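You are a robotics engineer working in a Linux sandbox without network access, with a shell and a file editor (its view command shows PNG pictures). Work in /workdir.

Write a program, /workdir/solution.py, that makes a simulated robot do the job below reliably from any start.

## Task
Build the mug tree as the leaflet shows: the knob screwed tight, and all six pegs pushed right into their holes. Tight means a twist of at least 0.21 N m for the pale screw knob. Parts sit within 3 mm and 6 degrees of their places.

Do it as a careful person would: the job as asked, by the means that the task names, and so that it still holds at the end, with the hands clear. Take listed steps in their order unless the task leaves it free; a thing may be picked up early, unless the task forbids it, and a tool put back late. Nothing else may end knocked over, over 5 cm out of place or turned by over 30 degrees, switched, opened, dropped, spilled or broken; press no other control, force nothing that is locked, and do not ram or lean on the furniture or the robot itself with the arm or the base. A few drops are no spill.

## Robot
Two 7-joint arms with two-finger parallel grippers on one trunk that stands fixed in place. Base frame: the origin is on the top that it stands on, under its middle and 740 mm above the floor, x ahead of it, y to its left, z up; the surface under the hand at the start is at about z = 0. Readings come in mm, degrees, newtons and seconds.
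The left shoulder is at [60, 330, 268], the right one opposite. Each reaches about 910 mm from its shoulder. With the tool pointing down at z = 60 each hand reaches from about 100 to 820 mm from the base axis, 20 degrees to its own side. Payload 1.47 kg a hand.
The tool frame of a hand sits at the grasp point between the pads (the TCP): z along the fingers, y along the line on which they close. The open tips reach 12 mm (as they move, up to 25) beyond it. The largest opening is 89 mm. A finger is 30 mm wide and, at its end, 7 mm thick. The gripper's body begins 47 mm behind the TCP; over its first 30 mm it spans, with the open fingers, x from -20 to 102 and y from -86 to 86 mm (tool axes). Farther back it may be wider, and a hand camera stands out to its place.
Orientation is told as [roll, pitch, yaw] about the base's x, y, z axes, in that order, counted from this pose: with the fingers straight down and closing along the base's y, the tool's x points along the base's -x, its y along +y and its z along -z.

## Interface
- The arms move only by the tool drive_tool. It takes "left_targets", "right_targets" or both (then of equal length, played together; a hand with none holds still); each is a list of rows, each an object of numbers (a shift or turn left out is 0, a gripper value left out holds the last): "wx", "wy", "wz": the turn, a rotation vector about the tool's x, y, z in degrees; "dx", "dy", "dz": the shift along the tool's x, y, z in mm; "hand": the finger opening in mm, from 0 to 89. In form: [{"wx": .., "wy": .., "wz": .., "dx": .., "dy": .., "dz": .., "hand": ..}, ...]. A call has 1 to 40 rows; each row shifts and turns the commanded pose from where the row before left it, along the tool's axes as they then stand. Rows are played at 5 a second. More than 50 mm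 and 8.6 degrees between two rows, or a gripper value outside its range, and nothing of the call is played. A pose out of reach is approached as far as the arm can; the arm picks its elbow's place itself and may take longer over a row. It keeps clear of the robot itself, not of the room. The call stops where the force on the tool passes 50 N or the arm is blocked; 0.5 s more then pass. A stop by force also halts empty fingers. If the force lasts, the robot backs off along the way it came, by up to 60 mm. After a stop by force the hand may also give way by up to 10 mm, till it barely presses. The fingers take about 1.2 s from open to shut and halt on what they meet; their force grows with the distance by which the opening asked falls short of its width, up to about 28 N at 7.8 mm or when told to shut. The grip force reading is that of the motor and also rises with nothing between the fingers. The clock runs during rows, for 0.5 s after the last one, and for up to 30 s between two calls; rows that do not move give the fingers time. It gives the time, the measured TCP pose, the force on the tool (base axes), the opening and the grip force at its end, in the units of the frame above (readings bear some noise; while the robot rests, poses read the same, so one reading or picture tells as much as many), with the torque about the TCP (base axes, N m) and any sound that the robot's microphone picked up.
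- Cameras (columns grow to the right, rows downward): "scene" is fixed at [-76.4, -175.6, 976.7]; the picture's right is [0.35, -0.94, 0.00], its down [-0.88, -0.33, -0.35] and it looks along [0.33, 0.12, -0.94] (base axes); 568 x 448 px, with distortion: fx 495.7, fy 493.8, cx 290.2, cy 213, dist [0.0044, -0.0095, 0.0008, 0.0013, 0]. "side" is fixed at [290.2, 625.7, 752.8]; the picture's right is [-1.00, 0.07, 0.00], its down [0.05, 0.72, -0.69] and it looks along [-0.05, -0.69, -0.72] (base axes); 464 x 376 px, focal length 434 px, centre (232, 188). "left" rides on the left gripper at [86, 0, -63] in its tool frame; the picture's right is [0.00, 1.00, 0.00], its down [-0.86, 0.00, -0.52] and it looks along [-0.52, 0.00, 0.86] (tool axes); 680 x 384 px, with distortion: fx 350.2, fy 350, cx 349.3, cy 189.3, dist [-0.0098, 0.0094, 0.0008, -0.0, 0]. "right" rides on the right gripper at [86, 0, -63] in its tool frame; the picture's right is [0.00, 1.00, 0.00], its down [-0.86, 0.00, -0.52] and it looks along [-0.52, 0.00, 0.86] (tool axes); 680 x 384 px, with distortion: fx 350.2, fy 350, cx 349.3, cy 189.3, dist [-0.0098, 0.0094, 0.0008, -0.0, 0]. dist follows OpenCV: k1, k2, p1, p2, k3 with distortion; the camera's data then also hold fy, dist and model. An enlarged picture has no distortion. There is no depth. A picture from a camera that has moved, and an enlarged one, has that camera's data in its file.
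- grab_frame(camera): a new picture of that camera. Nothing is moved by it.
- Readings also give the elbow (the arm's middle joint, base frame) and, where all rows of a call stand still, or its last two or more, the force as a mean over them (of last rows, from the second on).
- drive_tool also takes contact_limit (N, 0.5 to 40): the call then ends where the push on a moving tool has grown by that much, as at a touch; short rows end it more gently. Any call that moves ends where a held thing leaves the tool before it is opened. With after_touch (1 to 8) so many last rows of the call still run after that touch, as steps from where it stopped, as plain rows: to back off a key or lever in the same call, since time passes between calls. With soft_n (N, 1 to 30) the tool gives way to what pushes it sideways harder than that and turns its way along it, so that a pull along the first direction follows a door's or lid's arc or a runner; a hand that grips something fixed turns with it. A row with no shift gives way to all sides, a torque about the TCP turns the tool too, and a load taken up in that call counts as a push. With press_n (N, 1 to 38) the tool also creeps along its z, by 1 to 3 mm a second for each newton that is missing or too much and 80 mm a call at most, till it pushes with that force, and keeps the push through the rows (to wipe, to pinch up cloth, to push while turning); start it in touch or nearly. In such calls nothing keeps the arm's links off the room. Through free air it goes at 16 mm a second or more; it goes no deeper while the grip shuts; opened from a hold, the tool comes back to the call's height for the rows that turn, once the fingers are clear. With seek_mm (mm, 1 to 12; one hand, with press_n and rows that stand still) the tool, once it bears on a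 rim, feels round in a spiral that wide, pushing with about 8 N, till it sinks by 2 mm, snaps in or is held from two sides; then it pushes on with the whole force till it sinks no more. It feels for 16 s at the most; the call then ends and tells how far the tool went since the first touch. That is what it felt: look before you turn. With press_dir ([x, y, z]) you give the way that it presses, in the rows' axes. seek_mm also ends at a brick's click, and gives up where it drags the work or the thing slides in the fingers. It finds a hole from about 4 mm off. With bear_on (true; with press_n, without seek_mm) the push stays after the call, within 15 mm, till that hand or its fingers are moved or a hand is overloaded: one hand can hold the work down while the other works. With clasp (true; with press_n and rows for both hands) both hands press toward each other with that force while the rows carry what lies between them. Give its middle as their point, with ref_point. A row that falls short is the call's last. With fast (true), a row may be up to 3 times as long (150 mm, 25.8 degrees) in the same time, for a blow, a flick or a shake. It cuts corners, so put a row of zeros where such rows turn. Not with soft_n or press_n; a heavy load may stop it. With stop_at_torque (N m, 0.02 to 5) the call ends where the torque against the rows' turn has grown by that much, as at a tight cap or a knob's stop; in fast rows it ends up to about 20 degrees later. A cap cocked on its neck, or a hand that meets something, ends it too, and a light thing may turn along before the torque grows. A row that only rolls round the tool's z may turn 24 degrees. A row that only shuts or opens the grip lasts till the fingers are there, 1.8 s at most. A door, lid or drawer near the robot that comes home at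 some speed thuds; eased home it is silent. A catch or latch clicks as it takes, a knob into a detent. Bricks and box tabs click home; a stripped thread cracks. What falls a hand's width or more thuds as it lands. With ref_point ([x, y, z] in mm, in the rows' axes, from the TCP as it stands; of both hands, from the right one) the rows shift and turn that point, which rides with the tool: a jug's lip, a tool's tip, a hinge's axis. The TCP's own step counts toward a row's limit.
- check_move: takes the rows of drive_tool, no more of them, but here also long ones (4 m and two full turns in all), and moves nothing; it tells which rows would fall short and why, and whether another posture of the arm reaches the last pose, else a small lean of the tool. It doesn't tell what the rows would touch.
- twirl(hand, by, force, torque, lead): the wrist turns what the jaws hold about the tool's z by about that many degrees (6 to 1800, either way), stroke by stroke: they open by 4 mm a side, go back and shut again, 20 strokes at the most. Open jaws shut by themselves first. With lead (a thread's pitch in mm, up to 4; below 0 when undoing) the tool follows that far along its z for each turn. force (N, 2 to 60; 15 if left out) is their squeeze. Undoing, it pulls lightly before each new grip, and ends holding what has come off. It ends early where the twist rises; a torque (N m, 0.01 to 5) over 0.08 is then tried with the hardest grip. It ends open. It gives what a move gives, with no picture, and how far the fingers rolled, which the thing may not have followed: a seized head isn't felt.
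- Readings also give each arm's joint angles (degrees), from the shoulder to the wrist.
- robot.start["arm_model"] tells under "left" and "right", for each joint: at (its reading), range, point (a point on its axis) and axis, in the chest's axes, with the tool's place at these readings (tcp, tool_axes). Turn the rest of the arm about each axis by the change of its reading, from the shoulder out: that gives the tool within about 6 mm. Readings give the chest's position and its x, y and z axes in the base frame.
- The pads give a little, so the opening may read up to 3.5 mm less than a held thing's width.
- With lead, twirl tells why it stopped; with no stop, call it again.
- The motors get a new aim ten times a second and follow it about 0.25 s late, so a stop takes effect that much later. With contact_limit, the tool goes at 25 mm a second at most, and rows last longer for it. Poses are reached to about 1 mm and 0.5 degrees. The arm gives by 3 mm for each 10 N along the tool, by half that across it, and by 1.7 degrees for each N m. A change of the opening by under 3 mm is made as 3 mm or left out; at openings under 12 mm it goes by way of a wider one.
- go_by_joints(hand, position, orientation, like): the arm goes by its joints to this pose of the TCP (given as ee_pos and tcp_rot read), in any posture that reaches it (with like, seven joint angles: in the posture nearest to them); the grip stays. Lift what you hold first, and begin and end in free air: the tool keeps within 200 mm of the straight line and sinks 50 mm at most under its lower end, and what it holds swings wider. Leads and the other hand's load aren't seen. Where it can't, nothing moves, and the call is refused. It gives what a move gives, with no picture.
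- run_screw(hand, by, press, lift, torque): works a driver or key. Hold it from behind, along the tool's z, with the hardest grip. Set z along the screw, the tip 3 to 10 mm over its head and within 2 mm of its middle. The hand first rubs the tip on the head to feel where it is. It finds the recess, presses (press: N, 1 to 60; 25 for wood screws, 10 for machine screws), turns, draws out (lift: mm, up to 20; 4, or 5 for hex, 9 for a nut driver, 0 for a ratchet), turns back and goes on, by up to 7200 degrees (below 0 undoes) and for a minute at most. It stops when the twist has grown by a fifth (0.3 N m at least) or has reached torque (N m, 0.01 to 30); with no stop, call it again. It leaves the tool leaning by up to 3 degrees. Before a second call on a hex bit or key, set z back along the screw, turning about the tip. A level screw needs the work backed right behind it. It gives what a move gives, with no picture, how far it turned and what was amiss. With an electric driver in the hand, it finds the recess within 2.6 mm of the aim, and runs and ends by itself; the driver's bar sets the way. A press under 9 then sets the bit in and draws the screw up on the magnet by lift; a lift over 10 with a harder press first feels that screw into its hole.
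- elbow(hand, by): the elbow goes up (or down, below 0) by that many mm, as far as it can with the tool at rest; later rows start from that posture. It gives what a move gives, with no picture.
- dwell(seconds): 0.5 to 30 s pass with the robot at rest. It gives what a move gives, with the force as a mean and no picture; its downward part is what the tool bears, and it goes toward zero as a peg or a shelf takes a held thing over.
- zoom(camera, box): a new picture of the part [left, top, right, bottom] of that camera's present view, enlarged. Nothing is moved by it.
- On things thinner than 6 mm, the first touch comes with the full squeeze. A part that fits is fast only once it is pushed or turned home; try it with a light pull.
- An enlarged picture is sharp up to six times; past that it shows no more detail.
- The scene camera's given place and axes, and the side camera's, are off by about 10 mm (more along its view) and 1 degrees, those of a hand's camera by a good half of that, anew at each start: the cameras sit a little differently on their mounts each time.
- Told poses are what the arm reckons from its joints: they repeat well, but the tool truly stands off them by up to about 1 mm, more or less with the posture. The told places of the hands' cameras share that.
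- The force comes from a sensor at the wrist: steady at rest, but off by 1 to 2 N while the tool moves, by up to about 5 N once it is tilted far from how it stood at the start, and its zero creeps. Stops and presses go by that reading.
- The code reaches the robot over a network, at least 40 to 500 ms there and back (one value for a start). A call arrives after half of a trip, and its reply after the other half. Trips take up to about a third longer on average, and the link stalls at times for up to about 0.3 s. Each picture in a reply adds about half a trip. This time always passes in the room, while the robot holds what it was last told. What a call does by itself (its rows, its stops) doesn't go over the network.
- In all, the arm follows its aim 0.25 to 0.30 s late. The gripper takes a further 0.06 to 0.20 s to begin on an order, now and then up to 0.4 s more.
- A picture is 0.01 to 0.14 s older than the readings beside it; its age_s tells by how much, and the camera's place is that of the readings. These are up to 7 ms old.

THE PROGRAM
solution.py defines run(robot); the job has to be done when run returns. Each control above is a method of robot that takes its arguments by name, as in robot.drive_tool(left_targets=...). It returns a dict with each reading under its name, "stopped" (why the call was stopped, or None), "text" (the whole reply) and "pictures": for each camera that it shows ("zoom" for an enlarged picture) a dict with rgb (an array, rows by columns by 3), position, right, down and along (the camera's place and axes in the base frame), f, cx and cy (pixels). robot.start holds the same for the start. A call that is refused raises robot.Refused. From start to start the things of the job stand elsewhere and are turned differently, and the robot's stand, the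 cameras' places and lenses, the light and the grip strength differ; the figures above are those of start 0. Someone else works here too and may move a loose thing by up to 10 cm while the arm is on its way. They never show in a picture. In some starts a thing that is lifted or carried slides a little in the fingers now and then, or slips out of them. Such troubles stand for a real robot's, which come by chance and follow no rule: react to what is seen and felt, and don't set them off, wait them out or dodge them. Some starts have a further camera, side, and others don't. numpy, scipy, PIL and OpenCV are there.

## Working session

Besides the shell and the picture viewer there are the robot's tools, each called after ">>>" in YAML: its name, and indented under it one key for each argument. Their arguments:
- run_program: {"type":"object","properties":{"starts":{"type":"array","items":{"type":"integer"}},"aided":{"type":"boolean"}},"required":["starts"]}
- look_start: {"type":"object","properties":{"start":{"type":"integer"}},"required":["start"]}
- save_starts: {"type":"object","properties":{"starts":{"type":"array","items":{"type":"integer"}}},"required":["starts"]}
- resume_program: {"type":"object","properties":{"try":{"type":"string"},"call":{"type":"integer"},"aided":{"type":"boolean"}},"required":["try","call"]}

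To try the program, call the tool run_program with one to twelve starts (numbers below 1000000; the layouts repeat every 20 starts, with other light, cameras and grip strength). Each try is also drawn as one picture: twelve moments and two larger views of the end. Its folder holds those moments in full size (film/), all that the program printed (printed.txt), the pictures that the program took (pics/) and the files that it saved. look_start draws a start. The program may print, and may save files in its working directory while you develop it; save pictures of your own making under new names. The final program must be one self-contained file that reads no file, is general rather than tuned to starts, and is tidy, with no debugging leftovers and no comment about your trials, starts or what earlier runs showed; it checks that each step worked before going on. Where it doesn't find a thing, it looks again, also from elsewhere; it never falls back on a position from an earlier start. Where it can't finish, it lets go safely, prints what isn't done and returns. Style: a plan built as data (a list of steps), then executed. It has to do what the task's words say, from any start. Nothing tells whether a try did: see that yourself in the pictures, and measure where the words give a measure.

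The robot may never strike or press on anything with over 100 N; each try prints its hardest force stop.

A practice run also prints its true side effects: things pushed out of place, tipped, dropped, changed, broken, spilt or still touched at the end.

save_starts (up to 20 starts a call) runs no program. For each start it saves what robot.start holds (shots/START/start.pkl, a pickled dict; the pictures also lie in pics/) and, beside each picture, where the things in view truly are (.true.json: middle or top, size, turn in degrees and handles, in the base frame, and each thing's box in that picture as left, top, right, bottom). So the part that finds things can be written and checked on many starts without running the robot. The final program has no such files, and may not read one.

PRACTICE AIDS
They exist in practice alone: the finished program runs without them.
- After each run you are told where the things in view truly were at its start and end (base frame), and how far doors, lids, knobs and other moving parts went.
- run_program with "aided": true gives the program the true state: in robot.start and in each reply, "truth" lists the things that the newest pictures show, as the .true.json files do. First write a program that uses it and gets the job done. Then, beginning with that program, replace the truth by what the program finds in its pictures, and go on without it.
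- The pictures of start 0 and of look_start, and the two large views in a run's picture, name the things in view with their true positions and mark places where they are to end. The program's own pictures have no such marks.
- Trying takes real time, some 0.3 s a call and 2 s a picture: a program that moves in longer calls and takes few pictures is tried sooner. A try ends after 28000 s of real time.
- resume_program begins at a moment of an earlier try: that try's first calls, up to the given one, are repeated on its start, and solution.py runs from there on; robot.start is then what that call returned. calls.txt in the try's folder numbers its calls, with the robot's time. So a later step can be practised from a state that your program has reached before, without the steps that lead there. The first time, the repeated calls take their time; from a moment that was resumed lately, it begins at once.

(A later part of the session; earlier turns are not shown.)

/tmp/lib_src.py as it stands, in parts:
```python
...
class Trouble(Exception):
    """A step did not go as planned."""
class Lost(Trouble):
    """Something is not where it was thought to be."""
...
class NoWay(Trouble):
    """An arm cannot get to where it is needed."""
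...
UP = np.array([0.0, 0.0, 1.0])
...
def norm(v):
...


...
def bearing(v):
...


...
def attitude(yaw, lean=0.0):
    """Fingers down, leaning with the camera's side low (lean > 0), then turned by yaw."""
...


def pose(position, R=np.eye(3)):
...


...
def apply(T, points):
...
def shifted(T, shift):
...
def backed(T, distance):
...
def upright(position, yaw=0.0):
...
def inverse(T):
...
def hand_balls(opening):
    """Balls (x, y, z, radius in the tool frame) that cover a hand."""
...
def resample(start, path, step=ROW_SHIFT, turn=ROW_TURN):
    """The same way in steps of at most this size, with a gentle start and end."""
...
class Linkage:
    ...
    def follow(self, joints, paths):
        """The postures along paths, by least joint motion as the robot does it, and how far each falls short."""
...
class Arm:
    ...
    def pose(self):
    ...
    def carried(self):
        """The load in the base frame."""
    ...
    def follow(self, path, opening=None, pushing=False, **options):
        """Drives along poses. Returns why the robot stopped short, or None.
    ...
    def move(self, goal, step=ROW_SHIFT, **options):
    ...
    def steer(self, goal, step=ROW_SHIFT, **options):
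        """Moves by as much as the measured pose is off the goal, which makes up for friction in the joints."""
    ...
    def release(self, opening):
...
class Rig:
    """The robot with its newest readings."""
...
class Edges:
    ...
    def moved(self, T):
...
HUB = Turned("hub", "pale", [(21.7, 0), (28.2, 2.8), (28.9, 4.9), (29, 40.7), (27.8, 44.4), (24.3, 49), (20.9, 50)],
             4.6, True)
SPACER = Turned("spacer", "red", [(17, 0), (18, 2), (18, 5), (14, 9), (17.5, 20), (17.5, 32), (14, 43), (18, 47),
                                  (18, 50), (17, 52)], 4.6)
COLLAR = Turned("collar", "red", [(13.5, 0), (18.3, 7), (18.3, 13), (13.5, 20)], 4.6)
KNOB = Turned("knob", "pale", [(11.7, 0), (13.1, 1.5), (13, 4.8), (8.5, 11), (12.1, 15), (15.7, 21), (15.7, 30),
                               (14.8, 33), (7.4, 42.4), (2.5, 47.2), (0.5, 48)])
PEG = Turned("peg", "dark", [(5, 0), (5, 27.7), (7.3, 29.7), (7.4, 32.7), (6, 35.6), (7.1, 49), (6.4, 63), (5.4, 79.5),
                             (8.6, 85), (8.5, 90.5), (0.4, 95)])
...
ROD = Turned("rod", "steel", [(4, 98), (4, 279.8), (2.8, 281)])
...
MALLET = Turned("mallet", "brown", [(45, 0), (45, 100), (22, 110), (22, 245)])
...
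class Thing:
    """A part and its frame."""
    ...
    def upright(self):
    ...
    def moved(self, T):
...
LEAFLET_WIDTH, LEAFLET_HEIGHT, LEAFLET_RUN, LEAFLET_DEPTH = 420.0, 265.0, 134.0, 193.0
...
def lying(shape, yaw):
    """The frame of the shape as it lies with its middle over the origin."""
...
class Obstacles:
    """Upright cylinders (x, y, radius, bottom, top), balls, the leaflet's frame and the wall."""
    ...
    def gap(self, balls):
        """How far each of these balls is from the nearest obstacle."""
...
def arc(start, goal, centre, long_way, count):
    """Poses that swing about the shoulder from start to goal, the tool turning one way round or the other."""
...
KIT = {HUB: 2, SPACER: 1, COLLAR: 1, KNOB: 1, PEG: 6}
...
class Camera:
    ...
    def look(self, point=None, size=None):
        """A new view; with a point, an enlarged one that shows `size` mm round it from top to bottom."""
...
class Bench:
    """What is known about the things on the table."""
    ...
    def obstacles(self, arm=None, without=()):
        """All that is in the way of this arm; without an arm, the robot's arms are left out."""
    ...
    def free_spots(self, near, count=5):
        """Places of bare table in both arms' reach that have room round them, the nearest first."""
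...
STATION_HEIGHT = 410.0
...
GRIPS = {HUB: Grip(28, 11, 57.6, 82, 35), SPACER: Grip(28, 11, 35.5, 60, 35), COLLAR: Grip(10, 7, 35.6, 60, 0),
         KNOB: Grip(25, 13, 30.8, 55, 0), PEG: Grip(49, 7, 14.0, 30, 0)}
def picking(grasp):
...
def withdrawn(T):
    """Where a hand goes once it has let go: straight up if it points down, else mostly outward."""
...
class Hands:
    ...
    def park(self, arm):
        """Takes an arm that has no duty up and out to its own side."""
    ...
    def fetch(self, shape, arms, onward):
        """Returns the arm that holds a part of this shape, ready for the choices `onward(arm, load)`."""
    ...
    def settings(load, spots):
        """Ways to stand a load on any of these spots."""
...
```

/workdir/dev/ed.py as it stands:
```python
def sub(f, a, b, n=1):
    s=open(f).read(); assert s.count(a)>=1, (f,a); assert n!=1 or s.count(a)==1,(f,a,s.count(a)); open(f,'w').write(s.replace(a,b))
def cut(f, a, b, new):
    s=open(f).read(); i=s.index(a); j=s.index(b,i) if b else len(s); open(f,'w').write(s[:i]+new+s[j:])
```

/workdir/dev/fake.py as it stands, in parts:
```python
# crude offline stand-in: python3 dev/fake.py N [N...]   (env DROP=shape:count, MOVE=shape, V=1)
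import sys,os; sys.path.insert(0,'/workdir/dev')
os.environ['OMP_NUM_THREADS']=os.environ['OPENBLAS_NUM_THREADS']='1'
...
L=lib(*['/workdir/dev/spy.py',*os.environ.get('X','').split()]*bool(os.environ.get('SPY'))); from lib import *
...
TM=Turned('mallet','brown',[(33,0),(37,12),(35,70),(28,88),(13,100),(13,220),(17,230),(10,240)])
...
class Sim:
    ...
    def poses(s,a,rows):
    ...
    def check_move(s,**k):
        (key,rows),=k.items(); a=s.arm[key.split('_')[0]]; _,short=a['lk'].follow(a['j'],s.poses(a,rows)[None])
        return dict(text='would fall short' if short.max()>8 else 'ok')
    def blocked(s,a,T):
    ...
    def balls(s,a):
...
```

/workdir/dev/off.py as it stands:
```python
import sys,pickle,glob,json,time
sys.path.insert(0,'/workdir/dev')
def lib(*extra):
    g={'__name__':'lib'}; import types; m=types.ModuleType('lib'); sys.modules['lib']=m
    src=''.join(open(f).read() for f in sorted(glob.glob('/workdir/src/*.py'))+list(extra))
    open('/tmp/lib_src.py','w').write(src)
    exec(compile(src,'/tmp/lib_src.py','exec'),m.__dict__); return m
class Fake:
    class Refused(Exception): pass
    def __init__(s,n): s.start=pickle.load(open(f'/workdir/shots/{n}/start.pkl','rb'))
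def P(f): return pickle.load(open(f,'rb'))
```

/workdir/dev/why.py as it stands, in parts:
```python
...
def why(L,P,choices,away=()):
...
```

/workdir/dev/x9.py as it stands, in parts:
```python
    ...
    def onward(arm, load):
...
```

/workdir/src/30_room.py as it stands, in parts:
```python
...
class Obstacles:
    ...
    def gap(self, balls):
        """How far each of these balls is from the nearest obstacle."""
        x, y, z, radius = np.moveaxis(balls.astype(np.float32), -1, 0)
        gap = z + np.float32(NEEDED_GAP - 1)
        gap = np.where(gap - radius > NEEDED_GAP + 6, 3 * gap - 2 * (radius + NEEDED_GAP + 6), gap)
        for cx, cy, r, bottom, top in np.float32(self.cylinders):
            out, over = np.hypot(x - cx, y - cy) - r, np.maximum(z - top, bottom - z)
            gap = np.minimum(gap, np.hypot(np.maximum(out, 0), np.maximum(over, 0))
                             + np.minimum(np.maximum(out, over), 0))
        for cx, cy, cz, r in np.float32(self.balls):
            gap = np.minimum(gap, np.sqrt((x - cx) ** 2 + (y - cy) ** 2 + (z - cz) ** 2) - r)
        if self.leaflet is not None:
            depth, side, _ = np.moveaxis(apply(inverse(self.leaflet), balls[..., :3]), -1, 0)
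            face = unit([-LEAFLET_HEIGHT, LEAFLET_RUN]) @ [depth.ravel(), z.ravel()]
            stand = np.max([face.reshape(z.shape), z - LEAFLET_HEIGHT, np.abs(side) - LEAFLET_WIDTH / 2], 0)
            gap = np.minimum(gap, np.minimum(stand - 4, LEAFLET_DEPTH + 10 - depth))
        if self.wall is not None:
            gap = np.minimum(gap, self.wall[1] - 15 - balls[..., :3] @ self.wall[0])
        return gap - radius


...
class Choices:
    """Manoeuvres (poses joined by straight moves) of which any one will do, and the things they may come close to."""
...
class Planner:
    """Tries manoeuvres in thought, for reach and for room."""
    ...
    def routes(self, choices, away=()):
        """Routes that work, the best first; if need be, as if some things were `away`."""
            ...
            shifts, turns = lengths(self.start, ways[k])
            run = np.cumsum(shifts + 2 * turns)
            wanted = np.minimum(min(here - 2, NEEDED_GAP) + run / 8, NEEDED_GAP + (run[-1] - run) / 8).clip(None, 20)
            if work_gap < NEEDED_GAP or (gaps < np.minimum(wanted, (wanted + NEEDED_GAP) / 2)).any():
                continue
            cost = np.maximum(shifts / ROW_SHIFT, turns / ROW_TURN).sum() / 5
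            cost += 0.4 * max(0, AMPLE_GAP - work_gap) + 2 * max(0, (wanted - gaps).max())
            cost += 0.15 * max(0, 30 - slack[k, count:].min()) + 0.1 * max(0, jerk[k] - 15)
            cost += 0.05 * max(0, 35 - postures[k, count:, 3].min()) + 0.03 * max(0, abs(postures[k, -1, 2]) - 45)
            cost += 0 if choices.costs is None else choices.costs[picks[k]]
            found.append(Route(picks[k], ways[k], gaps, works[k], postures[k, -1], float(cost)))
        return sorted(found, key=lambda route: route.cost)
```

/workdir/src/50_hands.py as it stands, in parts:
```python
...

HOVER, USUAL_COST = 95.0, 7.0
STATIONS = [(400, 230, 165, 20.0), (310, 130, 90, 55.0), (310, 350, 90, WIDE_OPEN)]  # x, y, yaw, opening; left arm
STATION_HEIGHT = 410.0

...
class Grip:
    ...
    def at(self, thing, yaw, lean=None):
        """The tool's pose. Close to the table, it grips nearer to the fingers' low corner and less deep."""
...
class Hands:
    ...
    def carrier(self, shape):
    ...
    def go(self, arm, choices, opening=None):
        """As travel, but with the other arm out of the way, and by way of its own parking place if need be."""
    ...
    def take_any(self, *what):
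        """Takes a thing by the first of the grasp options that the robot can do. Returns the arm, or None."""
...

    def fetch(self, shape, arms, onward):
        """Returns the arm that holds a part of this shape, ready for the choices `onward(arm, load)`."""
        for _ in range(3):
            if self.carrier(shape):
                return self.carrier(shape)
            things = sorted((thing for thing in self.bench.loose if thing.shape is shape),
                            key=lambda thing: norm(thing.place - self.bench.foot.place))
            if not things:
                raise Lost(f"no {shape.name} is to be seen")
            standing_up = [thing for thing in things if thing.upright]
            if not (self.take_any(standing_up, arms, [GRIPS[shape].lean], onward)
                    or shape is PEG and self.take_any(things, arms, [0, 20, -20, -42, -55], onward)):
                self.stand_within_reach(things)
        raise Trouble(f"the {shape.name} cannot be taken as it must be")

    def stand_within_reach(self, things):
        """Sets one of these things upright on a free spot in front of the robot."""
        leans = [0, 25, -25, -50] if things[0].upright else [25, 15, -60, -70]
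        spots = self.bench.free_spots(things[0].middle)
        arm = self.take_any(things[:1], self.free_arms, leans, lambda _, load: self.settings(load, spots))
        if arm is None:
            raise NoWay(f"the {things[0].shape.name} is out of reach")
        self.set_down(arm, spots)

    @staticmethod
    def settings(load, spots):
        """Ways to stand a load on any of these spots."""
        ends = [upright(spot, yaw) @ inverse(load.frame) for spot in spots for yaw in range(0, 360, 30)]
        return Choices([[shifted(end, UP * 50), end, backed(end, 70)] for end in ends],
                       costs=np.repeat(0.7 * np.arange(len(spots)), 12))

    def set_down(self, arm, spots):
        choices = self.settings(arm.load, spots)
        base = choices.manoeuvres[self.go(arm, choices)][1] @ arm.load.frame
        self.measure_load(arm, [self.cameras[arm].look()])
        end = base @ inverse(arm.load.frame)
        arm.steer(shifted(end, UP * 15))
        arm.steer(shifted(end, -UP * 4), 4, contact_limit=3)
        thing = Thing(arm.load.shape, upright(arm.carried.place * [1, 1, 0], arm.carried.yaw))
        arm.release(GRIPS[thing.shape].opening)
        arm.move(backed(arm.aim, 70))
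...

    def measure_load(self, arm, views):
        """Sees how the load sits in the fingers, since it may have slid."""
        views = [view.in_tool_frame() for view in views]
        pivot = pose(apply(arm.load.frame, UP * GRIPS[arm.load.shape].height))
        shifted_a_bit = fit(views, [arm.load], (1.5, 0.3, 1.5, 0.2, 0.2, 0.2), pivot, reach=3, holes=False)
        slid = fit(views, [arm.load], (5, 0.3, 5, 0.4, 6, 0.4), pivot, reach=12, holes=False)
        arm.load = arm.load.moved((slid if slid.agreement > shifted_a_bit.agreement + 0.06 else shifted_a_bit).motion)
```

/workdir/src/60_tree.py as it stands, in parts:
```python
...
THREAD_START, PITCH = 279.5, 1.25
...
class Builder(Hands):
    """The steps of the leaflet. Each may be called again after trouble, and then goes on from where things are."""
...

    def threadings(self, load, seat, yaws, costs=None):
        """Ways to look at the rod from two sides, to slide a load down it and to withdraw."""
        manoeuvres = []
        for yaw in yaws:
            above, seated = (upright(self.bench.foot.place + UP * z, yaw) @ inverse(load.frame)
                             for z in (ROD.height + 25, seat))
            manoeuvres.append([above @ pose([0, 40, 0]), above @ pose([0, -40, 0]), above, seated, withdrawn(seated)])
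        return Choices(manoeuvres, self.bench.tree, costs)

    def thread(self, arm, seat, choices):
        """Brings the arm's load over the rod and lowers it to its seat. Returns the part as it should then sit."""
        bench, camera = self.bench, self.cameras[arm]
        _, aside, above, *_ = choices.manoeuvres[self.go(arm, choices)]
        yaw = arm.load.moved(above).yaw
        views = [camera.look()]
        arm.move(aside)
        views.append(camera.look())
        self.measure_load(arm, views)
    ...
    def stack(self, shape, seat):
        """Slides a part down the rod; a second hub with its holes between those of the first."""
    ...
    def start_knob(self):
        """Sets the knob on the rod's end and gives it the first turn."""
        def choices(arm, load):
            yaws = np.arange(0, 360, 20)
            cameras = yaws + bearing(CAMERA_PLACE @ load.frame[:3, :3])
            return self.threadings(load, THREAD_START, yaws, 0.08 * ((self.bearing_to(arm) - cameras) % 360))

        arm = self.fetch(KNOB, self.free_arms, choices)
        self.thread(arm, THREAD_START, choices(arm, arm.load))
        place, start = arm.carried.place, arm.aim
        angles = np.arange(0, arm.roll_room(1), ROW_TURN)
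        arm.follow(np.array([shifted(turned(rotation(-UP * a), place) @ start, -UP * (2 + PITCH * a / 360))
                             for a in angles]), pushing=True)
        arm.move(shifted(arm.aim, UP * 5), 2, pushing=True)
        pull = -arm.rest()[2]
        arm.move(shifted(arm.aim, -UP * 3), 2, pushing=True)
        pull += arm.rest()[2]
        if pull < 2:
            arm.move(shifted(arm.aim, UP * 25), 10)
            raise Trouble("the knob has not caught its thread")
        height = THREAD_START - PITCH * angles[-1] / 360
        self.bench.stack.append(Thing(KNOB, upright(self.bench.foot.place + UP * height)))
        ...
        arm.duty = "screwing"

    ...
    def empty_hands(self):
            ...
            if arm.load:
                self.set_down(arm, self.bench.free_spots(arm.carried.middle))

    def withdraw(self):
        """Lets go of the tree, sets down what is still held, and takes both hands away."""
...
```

```bash
cd /workdir; python3 - <<'EOF'
import sys; sys.path.insert(0,'/workdir/dev')
from ed import *
sub('dev/fake.py',"_,short=a['lk'].follow(a['j'],s.poses(a,rows)[None])\n        return","_,short=a['lk'].follow(a['j'],resample(a['T'],s.poses(a,rows),30,6)[None])\n        return")
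f='src/60_tree.py'
cut(f,'        def choices(arm, load):','        place, start =','''        def choices(_, load):
            return self.threadings(load, THREAD_START, np.arange(0, 360, 20), 4)

        arm = self.fetch(KNOB, self.free_arms, choices)
        self.thread(arm, THREAD_START, choices(arm, arm.load))
''')
cut(f,'    def threadings(','    def thread(','''    def threadings(self, load, seat, yaws, sixths=0):
        """Ways to look at the rod from two sides, to slide a load down it, to screw it by sixths and to withdraw."""
        manoeuvres = []
        for yaw in yaws:
            above, *seated = (upright(self.bench.foot.place + UP * z, yaw - turn) @ inverse(load.frame)
                              for z, turn in [(ROD.height + 25, 0)] + [(seat, 60 * k) for k in range(sixths + 1)])
            manoeuvres.append([above @ pose([0, 40, 0]), above @ pose([0, -40, 0]), above, *seated, withdrawn(seated[-1])])
        return Choices(manoeuvres, self.bench.tree)

''')
f='src/30_room.py'
sub(f,'''            cost += 0.05 * max(0, 35 - postures[k, count:, 3].min()) + 0.03 * max(0, abs(postures[k, -1, 2]) - 45)
''','''            cost += 0.05 * max(0, 35 - postures[k, count:, 3].min()) + 0.03 * max(0, abs(postures[k, -1, 2]) - 45)
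            cost += 0.3 * max(0, 40 - np.hypot(postures[k, 6:, 1], np.abs(postures[k, 6:, 2]) - 90).min())  # shoulder lock
''')
EOF
cat > dev/lying.py <<'EOF'
# lying.py LAYOUT: why the lying knob cannot be set up
import sys; sys.path.insert(0,'/workdir/dev'); sys.argv,args=sys.argv[:1],sys.argv[1:]
from fake import *
from why import why
s=Sim(int(args[0])); b=L.Builder(s); B=b.bench; B.foot,B.rod=s.foot,s.rod; B.loose=[t for t in s.things if t.shape in KIT]; B.bystanders=[Thing(MALLET,t.frame) for t in s.things if t.shape is TM]; B.sockets=s.sockets
for sh,z in list(zip((HUB,SPACER,HUB,COLLAR),(98,148,200,250))):
    t=next(t for t in B.loose if t.shape is sh); B.loose.remove(t); B.stack.append(Thing(sh,shifted(B.foot.frame,UP*z)))
for a in b.rig.arms: b.park(a); print(a.aim[:3,3],a.joints)
th=[t for t in B.loose if t.shape is KNOB][0]; print(th.middle,bearing(th.axis)); g=GRIPS[KNOB]; spots=B.free_spots(th.middle); print(np.array(spots)[:,:2].tolist())
leans=eval(args[1]) if len(args)>1 else [25,15,-60,-70]
for arm in b.rig.arms:
    gs=g.poses(th,leans); ch=Choices([picking(x) for x in gs],[th]); Pn=Planner(arm,B,g.opening); routes=Pn.routes(ch)
    print(arm.side,[(l,k) for l in leans for k in (0,1)]); why(L,Pn,ch)
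    for c,route in {r.choice:r for r in routes[::-1]}.items():
        load=th.moved(inverse(gs[c])); P2=Planner(arm,B,g.width,load,(route.work[-1],route.joints)); on=P2.routes(b.settings(load,spots),[th])
        print('  grasp',c,'load axis',load.axis,'cost %.1f'%route.cost,'onward',len(on),[round(r.cost,1) for r in on[:3]])
EOF
for n in 0 14 17; do python3 dev/lying.py $n | cut -c1-230; done
```

```text
[320. 430. 410.] [  9.3 -38.4 -17.8 118.  -11.1  98.9 -96.6]
[ 320. -430.  410.] [ 36.2 -46.4 -30.4 116.8 -22.2 104.3 -81.6]
[ 414.  -169.    15.7] 64.9999999480724
[[350.0, 120.0], [350.0, -140.0], [170.0, 100.0], [470.0, -120.0], [390.0, 20.0]]
left [(25, 0), (25, 1), (15, 0), (15, 1), (-60, 0), (-60, 1), (-70, 0), (-70, 1)]
0 [ 395. -210.  116.] [j13 way-8@21 end62 work9] J4@27 J4@25 J4@23
1 [ 434. -126.  116.] [j9 way-56@21 end-6 work-27] J7@17 [j10 way-17@23 end-6 work-27] J7@17 [j10 way-6@34 end-6 work-27] J7@17 [j10 way-6@34 end-6 work-27] J7@17
2 [ 403. -194.  120.] [j7 way-7@21 end73 work9] [j8 way23@21 end73 work9] J4@27 J4@24
3 [ 426. -143.  120.] [j10 way-45@21 end12 work-19] J7@17 [j10 way-3@23 end12 work-19] J7@17 [j10 way12@34 end12 work-19] J7@17 [j12 way12@34 end12 work-19] J7@17
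4 [455. -82.  75.] [j5 way-67@27 end-67 work-67] [j4 way-67@34 end-67 work-67] [j5 way-67@34 end-67 work-67] [j6 way-67@34 end-67 work-67]
5 [ 374. -255.   75.] J2@26 J7@15 J4@20 J7@15 J4@21 J7@15 J7@21 J7@15
6 [458. -74.  57.] [j6 way-102@28 end-102 work-102] [j5 way-102@34 end-102 work-102] [j5 way-102@34 end-102 work-102] [j7 way-102@34 end-102 work-102]
7 [ 370. -263.   57.] J2@25 J7@15 J4@25 J7@15 J4@25 J7@15 J4@24 J4@16
  grasp 2 load axis [-1.   0.   0.3] cost 11.4 onward 0 []
right [(25, 0), (25, 1), (15, 0), (15, 1), (-60, 0), (-60, 1), (-70, 0), (-70, 1)]
0 [ 395. -210.  116.] J7@25 [j9 way73@27 end73 work9] J7@25 [j9 way73@34 end73 work9] J7@25 [j9 way73@34 end73 work9] J7@25 [j9 way73@34 end73 work9]
1 [ 434. -126.  116.] [j4 way-6@27 end-6 work-27] [j3 way-6@34 end-6 work-27] [j5 way-6@34 end-6 work-27] [j10 way-6@34 end-6 work-27]
2 [ 403. -194.  120.] J7@25 [j10 way73@27 end73 work9] J7@25 [j10 way73@34 end73 work9] J7@25 [j10 way73@34 end73 work9] J7@24 [j10 way73@34 end73 work9]
3 [ 426. -143.  120.] [j3 way12@28 end12 work-19] [j3 way12@34 end12 work-19] [j5 way12@34 end12 work-19] [j9 way12@34 end12 work-19]
4 [455. -82.  75.] J1@24 J7@22 J1@24 J7@22 J1@22 J7@23 J1@21 J7@23
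5 [ 374. -255.   75.] [j8 way60@27 end60 work8] [j6 way60@34 end60 work8] [j12 way60@34 end60 work8] [j16 way60@34 end60 work8]
6 [458. -74.  57.] J1@23 J2@27 J1@23 J4@27 J1@21 J4@27 J1@20 J6@26
7 [ 370. -263.   57.] [j7 way49@27 end49 work7] [j6 way49@34 end49 work7] [j11 way49@34 end49 work7] [j14 way49@34 end49 work7]
  grasp 7 load axis [0.3 0.  0.9] cost 14.8 onward 0 []
  grasp 0 load axis [-0.9  0.   0.4] cost 14.3 onward 0 []
  grasp 5 load axis [0.5 0.  0.9] cost 14.2 onward 0 []
  grasp 2 load axis [-1.   0.   0.3] cost 13.6 onward 0 []
[320. 430. 410.] [-41.1 -36.7  12.1 118.1   7.2  98.   59.7]
[507.6 -68.  343.7] [  17.     8.4   14.8   88.1   -2.2   83.7 -148. ]
[ 340.  -133.    15.7] 175.99999999600323
[[350.0, 0.0], [410.0, -40.0], [450.0, -100.0], [290.0, 40.0], [390.0, 60.0]]
left [(25, 0), (25, 1), (15, 0), (15, 1), (-60, 0), (-60, 1), (-70, 0), (-70, 1)]
0 [ 386. -136.  116.] [j6 way-52@26 end-34 work-41] J7@14 [j6 way-76@26 end-34 work-41] J7@14 [j14 way-89@25 end-34 work-41] J7@14 J4@25 J7@14
1 [ 292. -130.  116.] J7@24 [j9 way-23@21 end10 work-15] J7@24 [j8 way-1@22 end10 work-15] J7@24 [j8 way-24@22 end10 work-15] J7@23 [j9 way-17@23 end10 work-15]
2 [ 367. -135.  120.] [j5 way-48@26 end-44 work-44] J7@14 [j5 way-67@31 end-44 work-44] J7@14 [j7 way-102@26 end-45 work-45] J7@14 J4@27 J7@14
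3 [ 311. -131.  120.] J7@24 [j8 way-21@22 end34 work3] J7@23 [j8 way-7@23 end34 work3] J7@23 [j8 way-29@24 end34 work3] J7@23 [j9 way-23@26 end34 work3]
4 [ 244. -126.   75.] [j6 way-72@28 end-72 work-78] J7@13 [j4 way-77@34 end-77 work-78] J7@13 [j5 way-81@34 end-81 work-82] J7@13 [j7 way-83@34 end-83 work-84] J7@13
5 [ 434. -140.   75.] J7@14 J4@26 J7@14 J4@26 J7@14 J4@25 J7@14 J4@25
6 [ 235. -126.   57.] [j6 way-88@26 end-87 work-94] J7@13 [j4 way-85@34 end-85 work-96] J7@13 [j5 way-83@34 end-83 work-96] J7@13 [j7 way-83@34 end-83 work-96] J7@13
7 [ 443. -140.   57.] J7@14 J4@26 J7@14 J4@26 J7@17 J4@25 J7@14 J4@24
right [(25, 0), (25, 1), (15, 0), (15, 1), (-60, 0), (-60, 1), (-70, 0), (-70, 1)]
0 [ 386. -136.  116.] J7@8 [j9 way5@28 end5 work5] J7@8 [j9 way5@28 end5 work5] J7@8 [j9 way5@28 end5 work5] J7@9 [j9 way5@28 end5 work5]
1 [ 292. -130.  116.] [j17 way10@27 end10 work-15] [j16 way10@34 end10 work-15] [j16 way10@34 end10 work-15] [j16 way10@34 end10 work-15]
2 [ 367. -135.  120.] J7@9 [j9 way24@21 end48 work9] J7@9 [j9 way33@23 end48 work9] J7@9 [j9 way48@0 end48 work9] J7@9 [j9 way48@0 end48 work9]
3 [ 311. -131.  120.] [j24 way34@27 end34 work3] [j26 way34@34 end34 work3] [j27 way34@34 end34 work3] [j28 way34@34 end34 work3]
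4 [ 244. -126.   75.] J7@9 J4@21 J7@9 J4@23 J7@9 J2@27 J7@9 J2@28
5 [ 434. -140.   75.] [j5 way-110@28 end-110 work-110] [j5 way-115@27 end-110 work-110] [j7 way-123@27 end-110 work-110] J4@21
6 [ 235. -126.   57.] J7@9 J5@23 J7@9 J4@22 J7@9 J2@25 J7@9 J2@26
7 [ 443. -140.   57.] [j6 way-139@34 end-139 work-139] [j6 way-146@27 end-139 work-139] [j8 way-158@27 end-139 work-139] J4@15
  grasp 2 load axis [-1.   0.   0.3] cost 12.4 onward 0 []
[320. 430. 410.] [  -4.3  -36.3  -10.1  118.2   -6.    97.7 -103.3]
[ 320. -430.  410.] [-38.7 -36.5  10.6 118.2   6.4  97.7  60.7]
[ 444.  -148.    15.7] -156.99999997761276
[[450.0, 0.0], [390.0, 40.0], [310.0, 60.0], [450.0, 80.0], [170.0, 20.0]]
left [(25, 0), (25, 1), (15, 0), (15, 1), (-60, 0), (-60, 1), (-70, 0), (-70, 1)]
0 [ 486. -130.  116.] [j9 way10@21 end52 work9] J7@14 [j9 way41@21 end52 work9] J7@14 J4@23 J7@14 J4@20 J7@14
1 [ 400. -167.  116.] [j4 way14@27 end14 work-28] J7@22 [j4 way15@34 end15 work-28] J7@23 [j5 way15@34 end15 work-28] J7@23 [j13 way15@34 end15 work-27] J7@23
2 [ 469. -137.  120.] [j9 way31@21 end73 work9] J7@14 [j9 way59@20 end73 work9] J7@14 [j15 way73@34 end73 work9] J7@14 J4@23 J7@14
3 [ 417. -159.  120.] [j4 way34@27 end34 work-6] J7@22 [j4 way34@34 end34 work-5] J7@22 [j6 way34@34 end34 work-5] J7@23 [j18 way35@34 end35 work-4] J7@22
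4 [ 355. -186.   75.] [j23 way-93@25 end-65 work-66] J7@13 [j14 way-78@26 end-65 work-66] J7@13 [j14 way-73@29 end-65 work-65] J7@13 [j15 way-74@30 end-65 work-65] J7@13
5 [ 531. -111.   75.] J4@25 J4@21 J4@25 J4@21 J4@23 J4@20 J4@21 J3@17
6 [ 347. -189.   57.] J4@19 J7@13 [j15 way-87@28 end-25 work-63] J7@13 [j14 way-87@31 end-25 work-64] J7@13 [j15 way-84@31 end-25 work-63] J7@13
7 [ 539. -108.   57.] J4@24 J4@21 J4@24 J4@21 J4@22 J4@20 J4@21 J4@19
  grasp 2 load axis [-1.  -0.   0.3] cost 11.0 onward 0 []
  grasp 0 load axis [-0.9 -0.   0.4] cost 11.2 onward 0 []
right [(25, 0), (25, 1), (15, 0), (15, 1), (-60, 0), (-60, 1), (-70, 0), (-70, 1)]
0 [ 486. -130.  116.] [j4 way52@27 end52 work9] J7@16 [j4 way52@34 end52 work9] J7@16 [j7 way52@34 end52 work9] J7@16 J6@28 J7@15
1 [ 400. -167.  116.] [j18 way19@28 end19 work-60] J4@39 [j6 way17@34 end17 work-57] J4@39 [j7 way16@34 end16 work-54] J4@39 [j10 way16@34 end16 work-53] J4@39
2 [ 469. -137.  120.] [j4 way67@23 end73 work9] J7@16 [j3 way73@34 end73 work9] J7@16 [j5 way73@34 end73 work9] J7@16 [j11 way73@34 end73 work9] J7@15
3 [ 417. -159.  120.] [j12 way25@27 end25 work-39] J7@27 [j8 way23@34 end23 work-42] J7@37 [j6 way20@34 end20 work-43] J7@27 [j9 way20@34 end20 work-43] J7@27
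4 [ 355. -186.   75.] J4@20 J7@15 J4@23 J7@15 J4@27 J7@15 J4@29 J7@15
5 [ 531. -111.   75.] J7@20 J7@26 J7@21 J7@25 J7@22 J4@24 J6@21 J4@23
6 [ 347. -189.   57.] J4@18 J7@15 J4@21 J7@15 J4@25 J7@15 J4@28 J7@15
7 [ 539. -108.   57.] J7@19 J7@25 J7@21 J4@24 J4@21 J6@24 J4@20 J4@23
  grasp 2 load axis [-1.  -0.   0.3] cost 10.6 onward 0 []
  grasp 0 load axis [-0.9 -0.   0.4] cost 10.5 onward 0 []
```

```bash
cd /workdir; cat > /tmp/t30.py <<'EOF'
import sys; sys.path.insert(0,'/workdir/dev'); sys.argv,args=sys.argv[:1],sys.argv[1:]
from fake import *
from why import why
for n in map(int,args):
  s=Sim(n); b=L.Builder(s); B=b.bench
  for arm in b.rig.arms[::-1]:
    side=np.sign(arm.linkage.shoulder[1])
    poses=[[pose([x, side * y, STATION_HEIGHT], attitude(side * yaw))] * 2 for x, y in ((320, 430), (300, 360), (220, 520)) for yaw in range(-270, -89, 45)]
    Pn=Planner(arm,B); r=Pn.routes(Choices(poses)); o=B.obstacles(arm); g=o.gap(arm.balls()[:-3])
    print(n,arm.side,arm.aim[:3,3],arm.joints,len(r),'gap',g.min().round(),g.argmin(),'leaflet',B.leaflet[:2,3],round(bearing(B.leaflet[:3,0])),'true',s.leaflet[:2,3],round(bearing(s.leaflet[:3,0])),B.wall)
    if not r and len(args)==1: why(L,Pn,Choices(poses[:5]))
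    b.park(arm)
EOF
python3 /tmp/t30.py 14 | cut -c1-250; python3 /tmp/t30.py $(seq 0 19) | cut -c1-110
```

```text
14 right [507.6 -68.  343.7] [  17.     8.4   14.8   88.1   -2.2   83.7 -148. ] 0 gap 38.0 12 leaflet [620. 170.] -47 true [621.4 171.7] -48 (array([ 0.7, -0.7,  0. ]), np.float64(660.0))
0 [ 320. -430.  410.] [j2 way-102@22 end-96 work-96] J7@7 [j2 way-102@22 end-96 work-96] J7@7 [j2 way-102@22 end-96 work-96] J7@7 [j3 way-102@22 end-96 work-96] J7@7
1 [ 320. -430.  410.] [j4 way-124@24 end-118 work-118] J7@7 [j4 way-124@24 end-118 work-118] J7@7 [j4 way-124@24 end-118 work-118] J7@7 [j4 way-124@24 end-118 work-118] J7@7
2 [ 320. -430.  410.] [j6 way-131@22 end-114 work-114] J7@8 [j6 way-131@22 end-114 work-114] J7@8 [j6 way-131@22 end-114 work-114] J7@8 [j6 way-131@22 end-114 work-114] J7@8
3 [ 320. -430.  410.] J7@8 [j8 way-144@26 end-141 work-141] J7@8 [j8 way-144@26 end-141 work-141] J7@8 [j8 way-144@26 end-141 work-141] J7@8 [j8 way-144@26 end-141 work-141]
4 [ 320. -430.  410.] J7@9 [j10 way-153@23 end-118 work-118] J7@9 [j10 way-153@23 end-118 work-118] J7@9 [j10 way-153@23 end-118 work-118] J7@9 [j10 way-153@23 end-118 work-118]
14 left [480.9 342.  287.1] [-63.3 -20.2  53.7 118.4  16.8  74.6 164.1] 45 gap -9.0 6 leaflet [620. 170.] -47 true [621.4 171.7] -48 (array([ 0.7, -0.7,  0. ]), np.float64(660.0))
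0 right [ 373.3 -273.5  309.7] [  71.1  -47.6  -41.3  130.6  -29.2   88.9 -139. ] 30 gap 14.0 8 leaflet [440. 
0 left [383.7  81.9 333.8] [  42.1  -13.9   -4.   114.1   -1.    79.7 -141.5] 30 gap 38.0 8 leaflet [440. 145.
1 right [ 384.9 -257.   305.8] [  73.4  -44.1  -43.   129.3  -28.4   86.4 -138.6] 30 gap 10.0 8 leaflet [565. 
1 left [379.7  96.4 302.6] [  49.   -16.5  -11.2  121.3   -3.3   74.9 -140.9] 30 gap 7.0 6 leaflet [565. 155.]Traceback (most recent call last):
  File "/tmp/t30.py", line 10, in <module>
    print(n,arm.side,arm.aim[:3,3],arm.joints,len(r),'gap',g.min().round(),g.argmin(),'leaflet',B.leaflet[:2,3],round(bearing(B.leaflet[:3,0])),'true',s.leaflet[:2,3],round(bearing(s.leaflet[:3,0])),B.wall)
                                                                                                ~~~~~~~~~^^^^^^
TypeError: 'NoneType' object is not subscriptable
```

```bash
cd /workdir; cat > /tmp/t31.py <<'EOF'
import sys; sys.path.insert(0,'/workdir/dev'); sys.argv,args=sys.argv[:1],sys.argv[1:]
from fake import *
for n in range(20):
  s=Sim(n); B=Bench(Rig(Fake(n)))
  print(n,'views',len(B.overviews),list(s.start['pictures']),'leaflet',None if B.leaflet is None else (B.leaflet[:2,3],round(bearing(B.leaflet[:3,0]))),'true',s.leaflet[:2,3],round(bearing(s.leaflet[:3,0])),B.wall and (round(bearing(B.wall[0])),B.wall[1]))
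EOF
python3 /tmp/t31.py; python3 dev/mont.py 3 560 shots/14/pics/*scene.png shots/14/pics/*side.png shots/14/pics/*right.png shots/2/pics/*scene.png shots/2/pics/*side.png shots/2/pics/*left.png
```

```text
0 views 4 ['scene', 'right', 'left', 'side'] leaflet (array([440., 145.]), -2) true [434.5 144.7] -1 (0, np.float64(765.0))
1 views 4 ['scene', 'right', 'left', 'side'] leaflet (array([565., 155.]), 4) true [563.4 148.6] 8 (2, np.float64(865.0))
2 views 4 ['scene', 'right', 'left', 'side'] leaflet None true [447.2 315.4] 16 (-2, np.float64(875.0))
3 views 3 ['scene', 'right', 'left', 'side'] leaflet (array([460., 280.]), -1) true [444.5 280.7] -1 (2, np.float64(805.0))
4 views 4 ['scene', 'right', 'left', 'side'] leaflet (array([495., 500.]), 2) true [495. 590.] 2 (0, np.float64(855.0))
5 views 4 ['scene', 'right', 'left', 'side'] leaflet (array([540., 360.]), 5) true [542.2 353.2] 7 (2, np.float64(865.0))
6 views 3 ['scene', 'right', 'left', 'side'] leaflet (array([540., 130.]), 13) true [534.6 148.9] 12 (2, np.float64(855.0))
7 views 4 ['scene', 'right', 'left', 'side'] leaflet (array([510., 555.]), 6) true [502.9 531.6] 5 (6, np.float64(800.0))
8 views 4 ['scene', 'right', 'left', 'side'] leaflet (array([535., 400.]), 3) true [532.7 397.3] 4 (0, np.float64(865.0))
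9 views 4 ['scene', 'right', 'left', 'side'] leaflet (array([525., 275.]), 19) true [526.2 288.2] 18 (-4, np.float64(820.0))
10 views 4 ['scene', 'right', 'left', 'side'] leaflet (array([585., 275.]), 10) true [574.6 279.9] 12 (0, np.float64(870.0))
11 views 3 ['scene', 'right', 'left', 'side'] leaflet (array([405., 210.]), 4) true [401.6 234.9] 3 (0, np.float64(765.0))
12 views 4 ['scene', 'right', 'left', 'side'] leaflet (array([560., 105.]), 9) true [553.7 107.9] 9 (0, np.float64(865.0))
13 views 4 ['scene', 'right', 'left', 'side'] leaflet (array([690., 160.]), -33) true [701.1 164.6] -33 (-46, np.float64(655.0))
14 views 4 ['scene', 'right', 'left', 'side'] leaflet (array([620., 170.]), -47) true [621.4 171.7] -48 (-48, np.float64(660.0))
15 views 4 ['scene', 'right', 'left', 'side'] leaflet (array([560., 225.]), 8) true [546.2 223.2] 7 (0, np.float64(860.0))
16 views 4 ['scene', 'right', 'left', 'side'] leaflet (array([570., 375.]), -2) true [551.7 370.3] 4 (2, np.float64(870.0))
17 views 4 ['scene', 'right', 'left', 'side'] leaflet (array([530., 115.]), 20) true [532.2 107.2] 18 (0, np.float64(875.0))
18 views 4 ['scene', 'right', 'left', 'side'] leaflet (array([475., 305.]), 6) true [459.  294.9] 6 (0, np.float64(820.0))
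19 views 4 ['scene', 'right', 'left', 'side'] leaflet (array([550., 185.]), 9) true [549.4 187.6] 8 (0, np.float64(875.0))
```

View /workdir/dev/m.png

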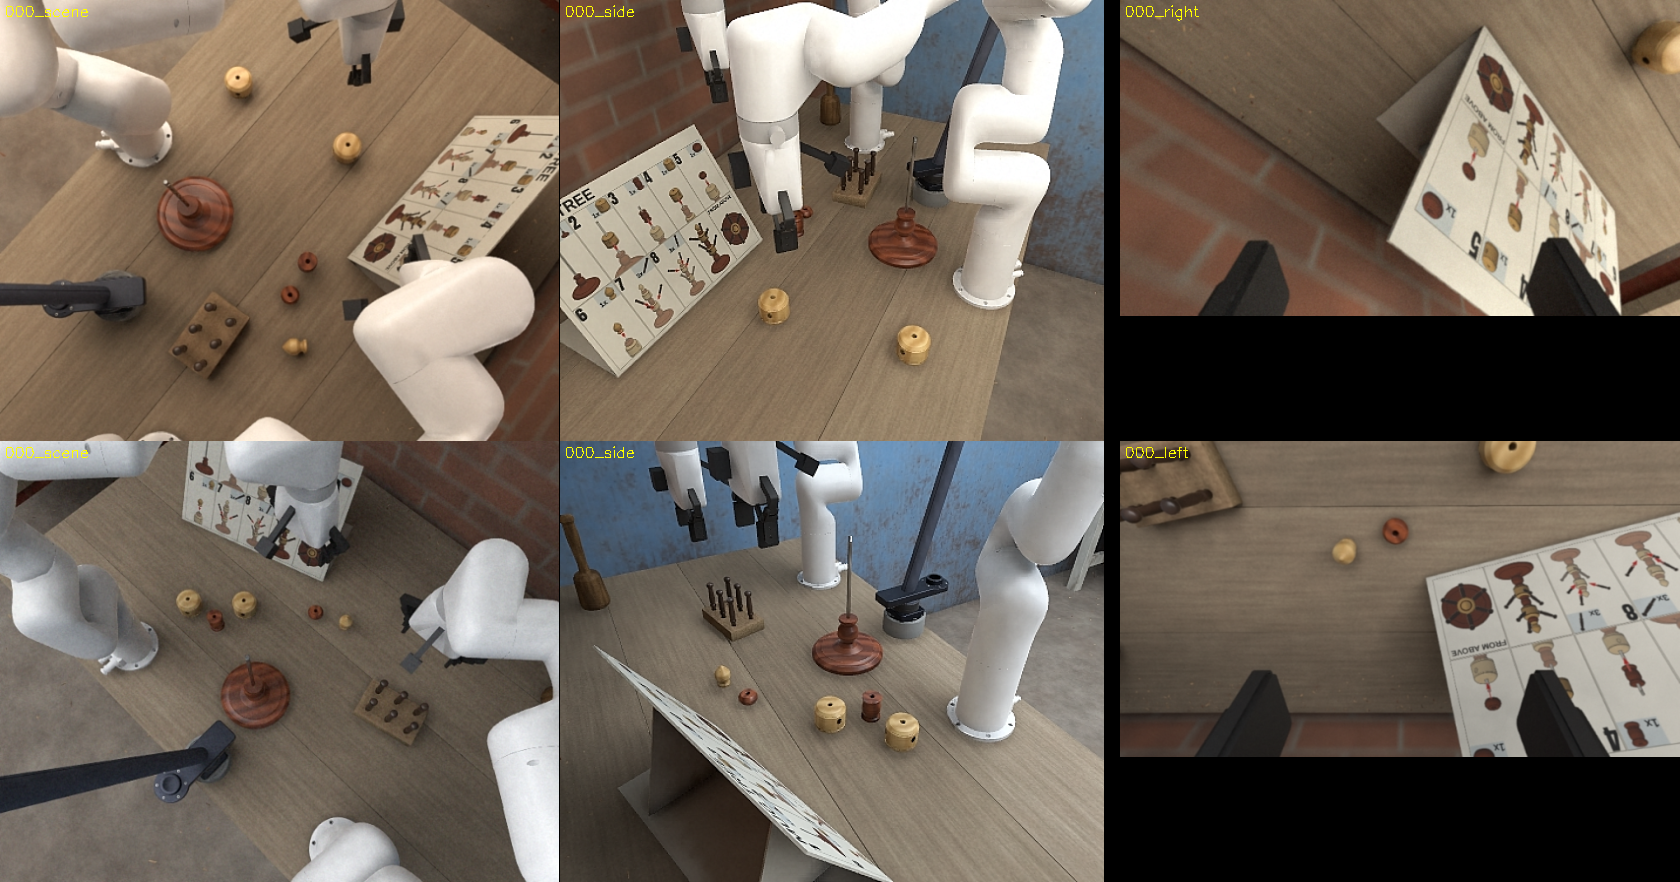

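```bash
cd /workdir; cat > /tmp/t32.py <<'EOF'
import sys; sys.path.insert(0,'/workdir/dev'); sys.argv,args=sys.argv[:1],sys.argv[1:]
from fake import *
s=Sim(14); b=L.Builder(s); B=b.bench; arm=b.rig.arms[1]
goal=pose([320,-430,410],attitude(270)); way=arc(arm.aim,goal,arm.linkage.shoulder,0,22)
po,sh=arm.linkage.follow(arm.joints,way[None]); print(po[0,-1]); balls=np.r_[np.c_[apply(goal,hand_balls(89)[:,:3]),hand_balls(89)[:,3]],arm.linkage.balls(po[0,-1:])[0]]
o=B.obstacles(arm)
for name,ob in dict(cyl=Obstacles(o.cylinders),balls=Obstacles(balls=o.balls),leaf=Obstacles(leaflet=o.leaflet),wall=Obstacles(wall=o.wall)).items():
    g=ob.gap(balls[:-3]); print(name,g.min(),g.argmin(),balls[g.argmin()])
EOF
python3 /tmp/t32.py
```

```text
[ -11.9  -35.8   -5.5  118.3   -3.3   97.3 -106.8]
cyl 114.05032 6 [ 272.  -441.   403.6    4.5]
balls 426.9016 29 [ -67.2 -308.2  536.3   72. ]
leaf -95.61159897709632 21 [ 389.5 -430.   459.6   17. ]
wall 47.82135386794516 21 [ 389.5 -430.   459.6   17. ]
```

```bash
cd /workdir; python3 - <<'EOF'
import sys; sys.path.insert(0,'/workdir/dev')
from ed import *
f='src/30_room.py'
sub(f,'''            gap = np.minimum(gap, np.minimum(stand - 4, LEAFLET_DEPTH + 10 - depth))
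''','''            gap = np.minimum(gap, stand - 4)
            if self.wall is None:  # then the wall may be right behind the leaflet
                gap = np.minimum(gap, LEAFLET_DEPTH + 10 - depth)
''')
f='src/50_hands.py'
cut(f,'    def fetch(','    def measure_load(','''    def fetch(self, shape, arms, onward):
        """Returns the arm that holds a part of this shape, ready for the choices `onward(arm, load)`."""
        for _ in range(4):
            if self.carrier(shape):
                return self.carrier(shape)
            things = sorted((thing for thing in self.bench.loose if thing.shape is shape),
                            key=lambda thing: norm(thing.place - self.bench.foot.place))
            if not things:
                raise Lost(f"no {shape.name} is to be seen")
            standing_up = [thing for thing in things if thing.upright]
            if (self.take_any(standing_up, arms, [GRIPS[shape].lean], onward)
                    or shape is PEG and self.take_any(things, arms, [0, 20, -20, -42, -55], onward)):
                return self.carrier(shape)
            self.bring_within_reach(things[0])
        raise Trouble(f"the {shape.name} cannot be taken as it must be")

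    def bring_within_reach(self, thing):
        """Stands a thing on a free spot in front of the robot; if it lies too awkwardly for that, lays it better."""
        leans = [0, 25, -25, -50] if thing.upright else RAISING_LEANS
        if not self.relocate(thing, leans, self.stands(thing)):
            if thing.upright or not self.relocate(thing, [0, 20, -20], self.beds(thing)):
                raise NoWay(f"the {thing.shape.name} is out of reach")

    def stands(self, thing):
        """Frames, each with its cost, in which a thing could stand near where it is."""
        return [(upright(spot, yaw), 0.7 * rank) for rank, spot in enumerate(self.bench.free_spots(thing.middle))
                for yaw in range(0, 360, 30)]

    def beds(self, thing):
        """Frames, each with its cost, in which a thing that lies could be taken so as to stand it up."""
        beds = [thing.moved(upright(spot, turn) @ pose(thing.middle * [-1, -1, 0]))
                for spot in self.bench.free_spots(thing.middle) for turn in range(0, 360, 30)]
        grip, costs = GRIPS[thing.shape], {}
        pickings = [picking(grip.at(bed, bearing(bed.axis) + 180 * (lean > 0), lean)) for lean in RAISING_LEANS for bed in beds]
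        routes = [route for arm in self.free_arms
                  for route in Planner(arm, self.bench, grip.opening).routes(Choices(pickings), [thing])]
        for route in routes:
            bed = beds[route.choice % len(beds)]
            costs[bed] = min(route.cost, costs.get(bed, np.inf))
        return [(bed.frame, cost) for bed, cost in costs.items()]

    @staticmethod
    def settings(load, rests):
        """Ways to set a load down in any of these frames."""
        ends = [frame @ inverse(load.frame) for frame, _ in rests]
        return Choices([[shifted(end, UP * 50), end, backed(end, 70)] for end in ends], costs=[cost for _, cost in rests])

    def relocate(self, thing, leans, rests):
        """Takes a thing at one of these leans and sets it down in one of these frames. Returns whether it could."""
        arm = self.take_any([thing], self.free_arms, leans, lambda _, load: self.settings(load, rests))
        if arm:
            self.set_down(arm, rests)
        return arm is not None

    def set_down(self, arm, rests):
        rest = Thing(arm.load.shape, rests[self.go(arm, self.settings(arm.load, rests))][0])
        self.measure_load(arm, [self.cameras[arm].look()])
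        end = rest.frame @ inverse(arm.load.frame)
        arm.steer(shifted(end, UP * 15))
        arm.steer(shifted(end, -UP * 4), 4, contact_limit=3)
        self.bench.loose.append(rest.moved(pose((arm.carried.middle - rest.middle) * [1, 1, 0])))
        arm.release(GRIPS[rest.shape].opening)
        arm.move(backed(arm.aim, 70))

''')
sub(f,'''HOVER, USUAL_COST = 95.0, 7.0
''','''HOVER, USUAL_COST = 95.0, 7.0
RAISING_LEANS = [25, 15, -60, -70]  # at which a thing that lies can be taken so as to stand it up
''')
sub('src/60_tree.py','self.set_down(arm, self.bench.free_spots(arm.carried.middle))','self.set_down(arm, self.stands(arm.carried))')
EOF
time dev/fall.sh 0 14 17 19 9 3 7 4| awk '/SHORT/{n++; if(n>2) next} /==/{n=0} {print}'
```

```text
== layout 0 
knob onto its thread: the knob is not where it was
   [28, 66, 104, 152, 187, 292, 394, 442, 489, 534, 573, 617, 661, 670] calls 396 pics 94 gap (1.6, 'left ball15 t=212') j3 63 err 0.2 rolls [90, 89, 90, 88, 90, 90] cpu 70
== layout 14 
knob onto its thread: the knob is not where it was
   [28, 66, 104, 140, 172, 271, 378, 426, 469, 514, 555, 601, 650, 661] calls 390 pics 92 gap (1.9, 'right ball17 t=194') j3 117 err 0.2 rolls [88, 90, 90, 90, 90, 90] cpu 67
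== layout 17 
knob onto its thread: the knob is not where it was
   [28, 66, 102, 138, 171, 271, 373, 420, 466, 511, 549, 593, 637, 646] calls 387 pics 92 gap (1.9, 'right ball8 t=194') j3 47 err 0.1 rolls [90, 88, 90, 90, 88, 88] cpu 66
== layout 19 
   [28, 66, 102, 138, 171, 212, 313, 363, 409, 453, 493, 537, 581, 591] calls 355 pics 82 gap (5.5, 'left ball6 t=152') j3 110 err 0.2 rolls [90, 90, 90, 90, 89, 88] cpu 46
== layout 9 
      4 upper peg 2: the hole is not to be seen
   [28, 65, 102, 139, 172, 243, 345, 385, 433, 477, 517, 687, 731, 740] calls 462 pics 119 gap (5.5, 'left ball6 t=153') j3 70 err 0.3 rolls [89, 90, 90, 90, 70, 90] cpu 65
== layout 3 
   [28, 67, 103, 139, 175, 220, 320, 367, 412, 458, 488, 533, 577, 585] calls 348 pics 81 gap (5.5, 'left ball6 t=156') j3 80 err 0.2 rolls [90, 89, 90, 88, 88, 90] cpu 46
== layout 7 
lower peg 1: the right arm finds no way
      8 upper peg 1: the hole is not to be seen
NOT DONE from upper peg 1
   [30, 68, 103, 148, 179, 221, 321, 371, 417, 464, 729, 746] calls 442 pics 115 gap (5.5, 'left ball8 t=160') j3 101 err 0.2 rolls [88, 90, 70] cpu 69
== layout 4 
   [28, 64, 101, 136, 168, 240, 340, 386, 432, 478, 517, 563, 610, 621] calls 369 pics 85 gap (5.5, 'left ball8 t=149') j3 110 err 0.2 rolls [90, 90, 90, 89, 90, 90] cpu 49
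real	4m11.810s
user	7m57.920s
sys	0m2.125s
```

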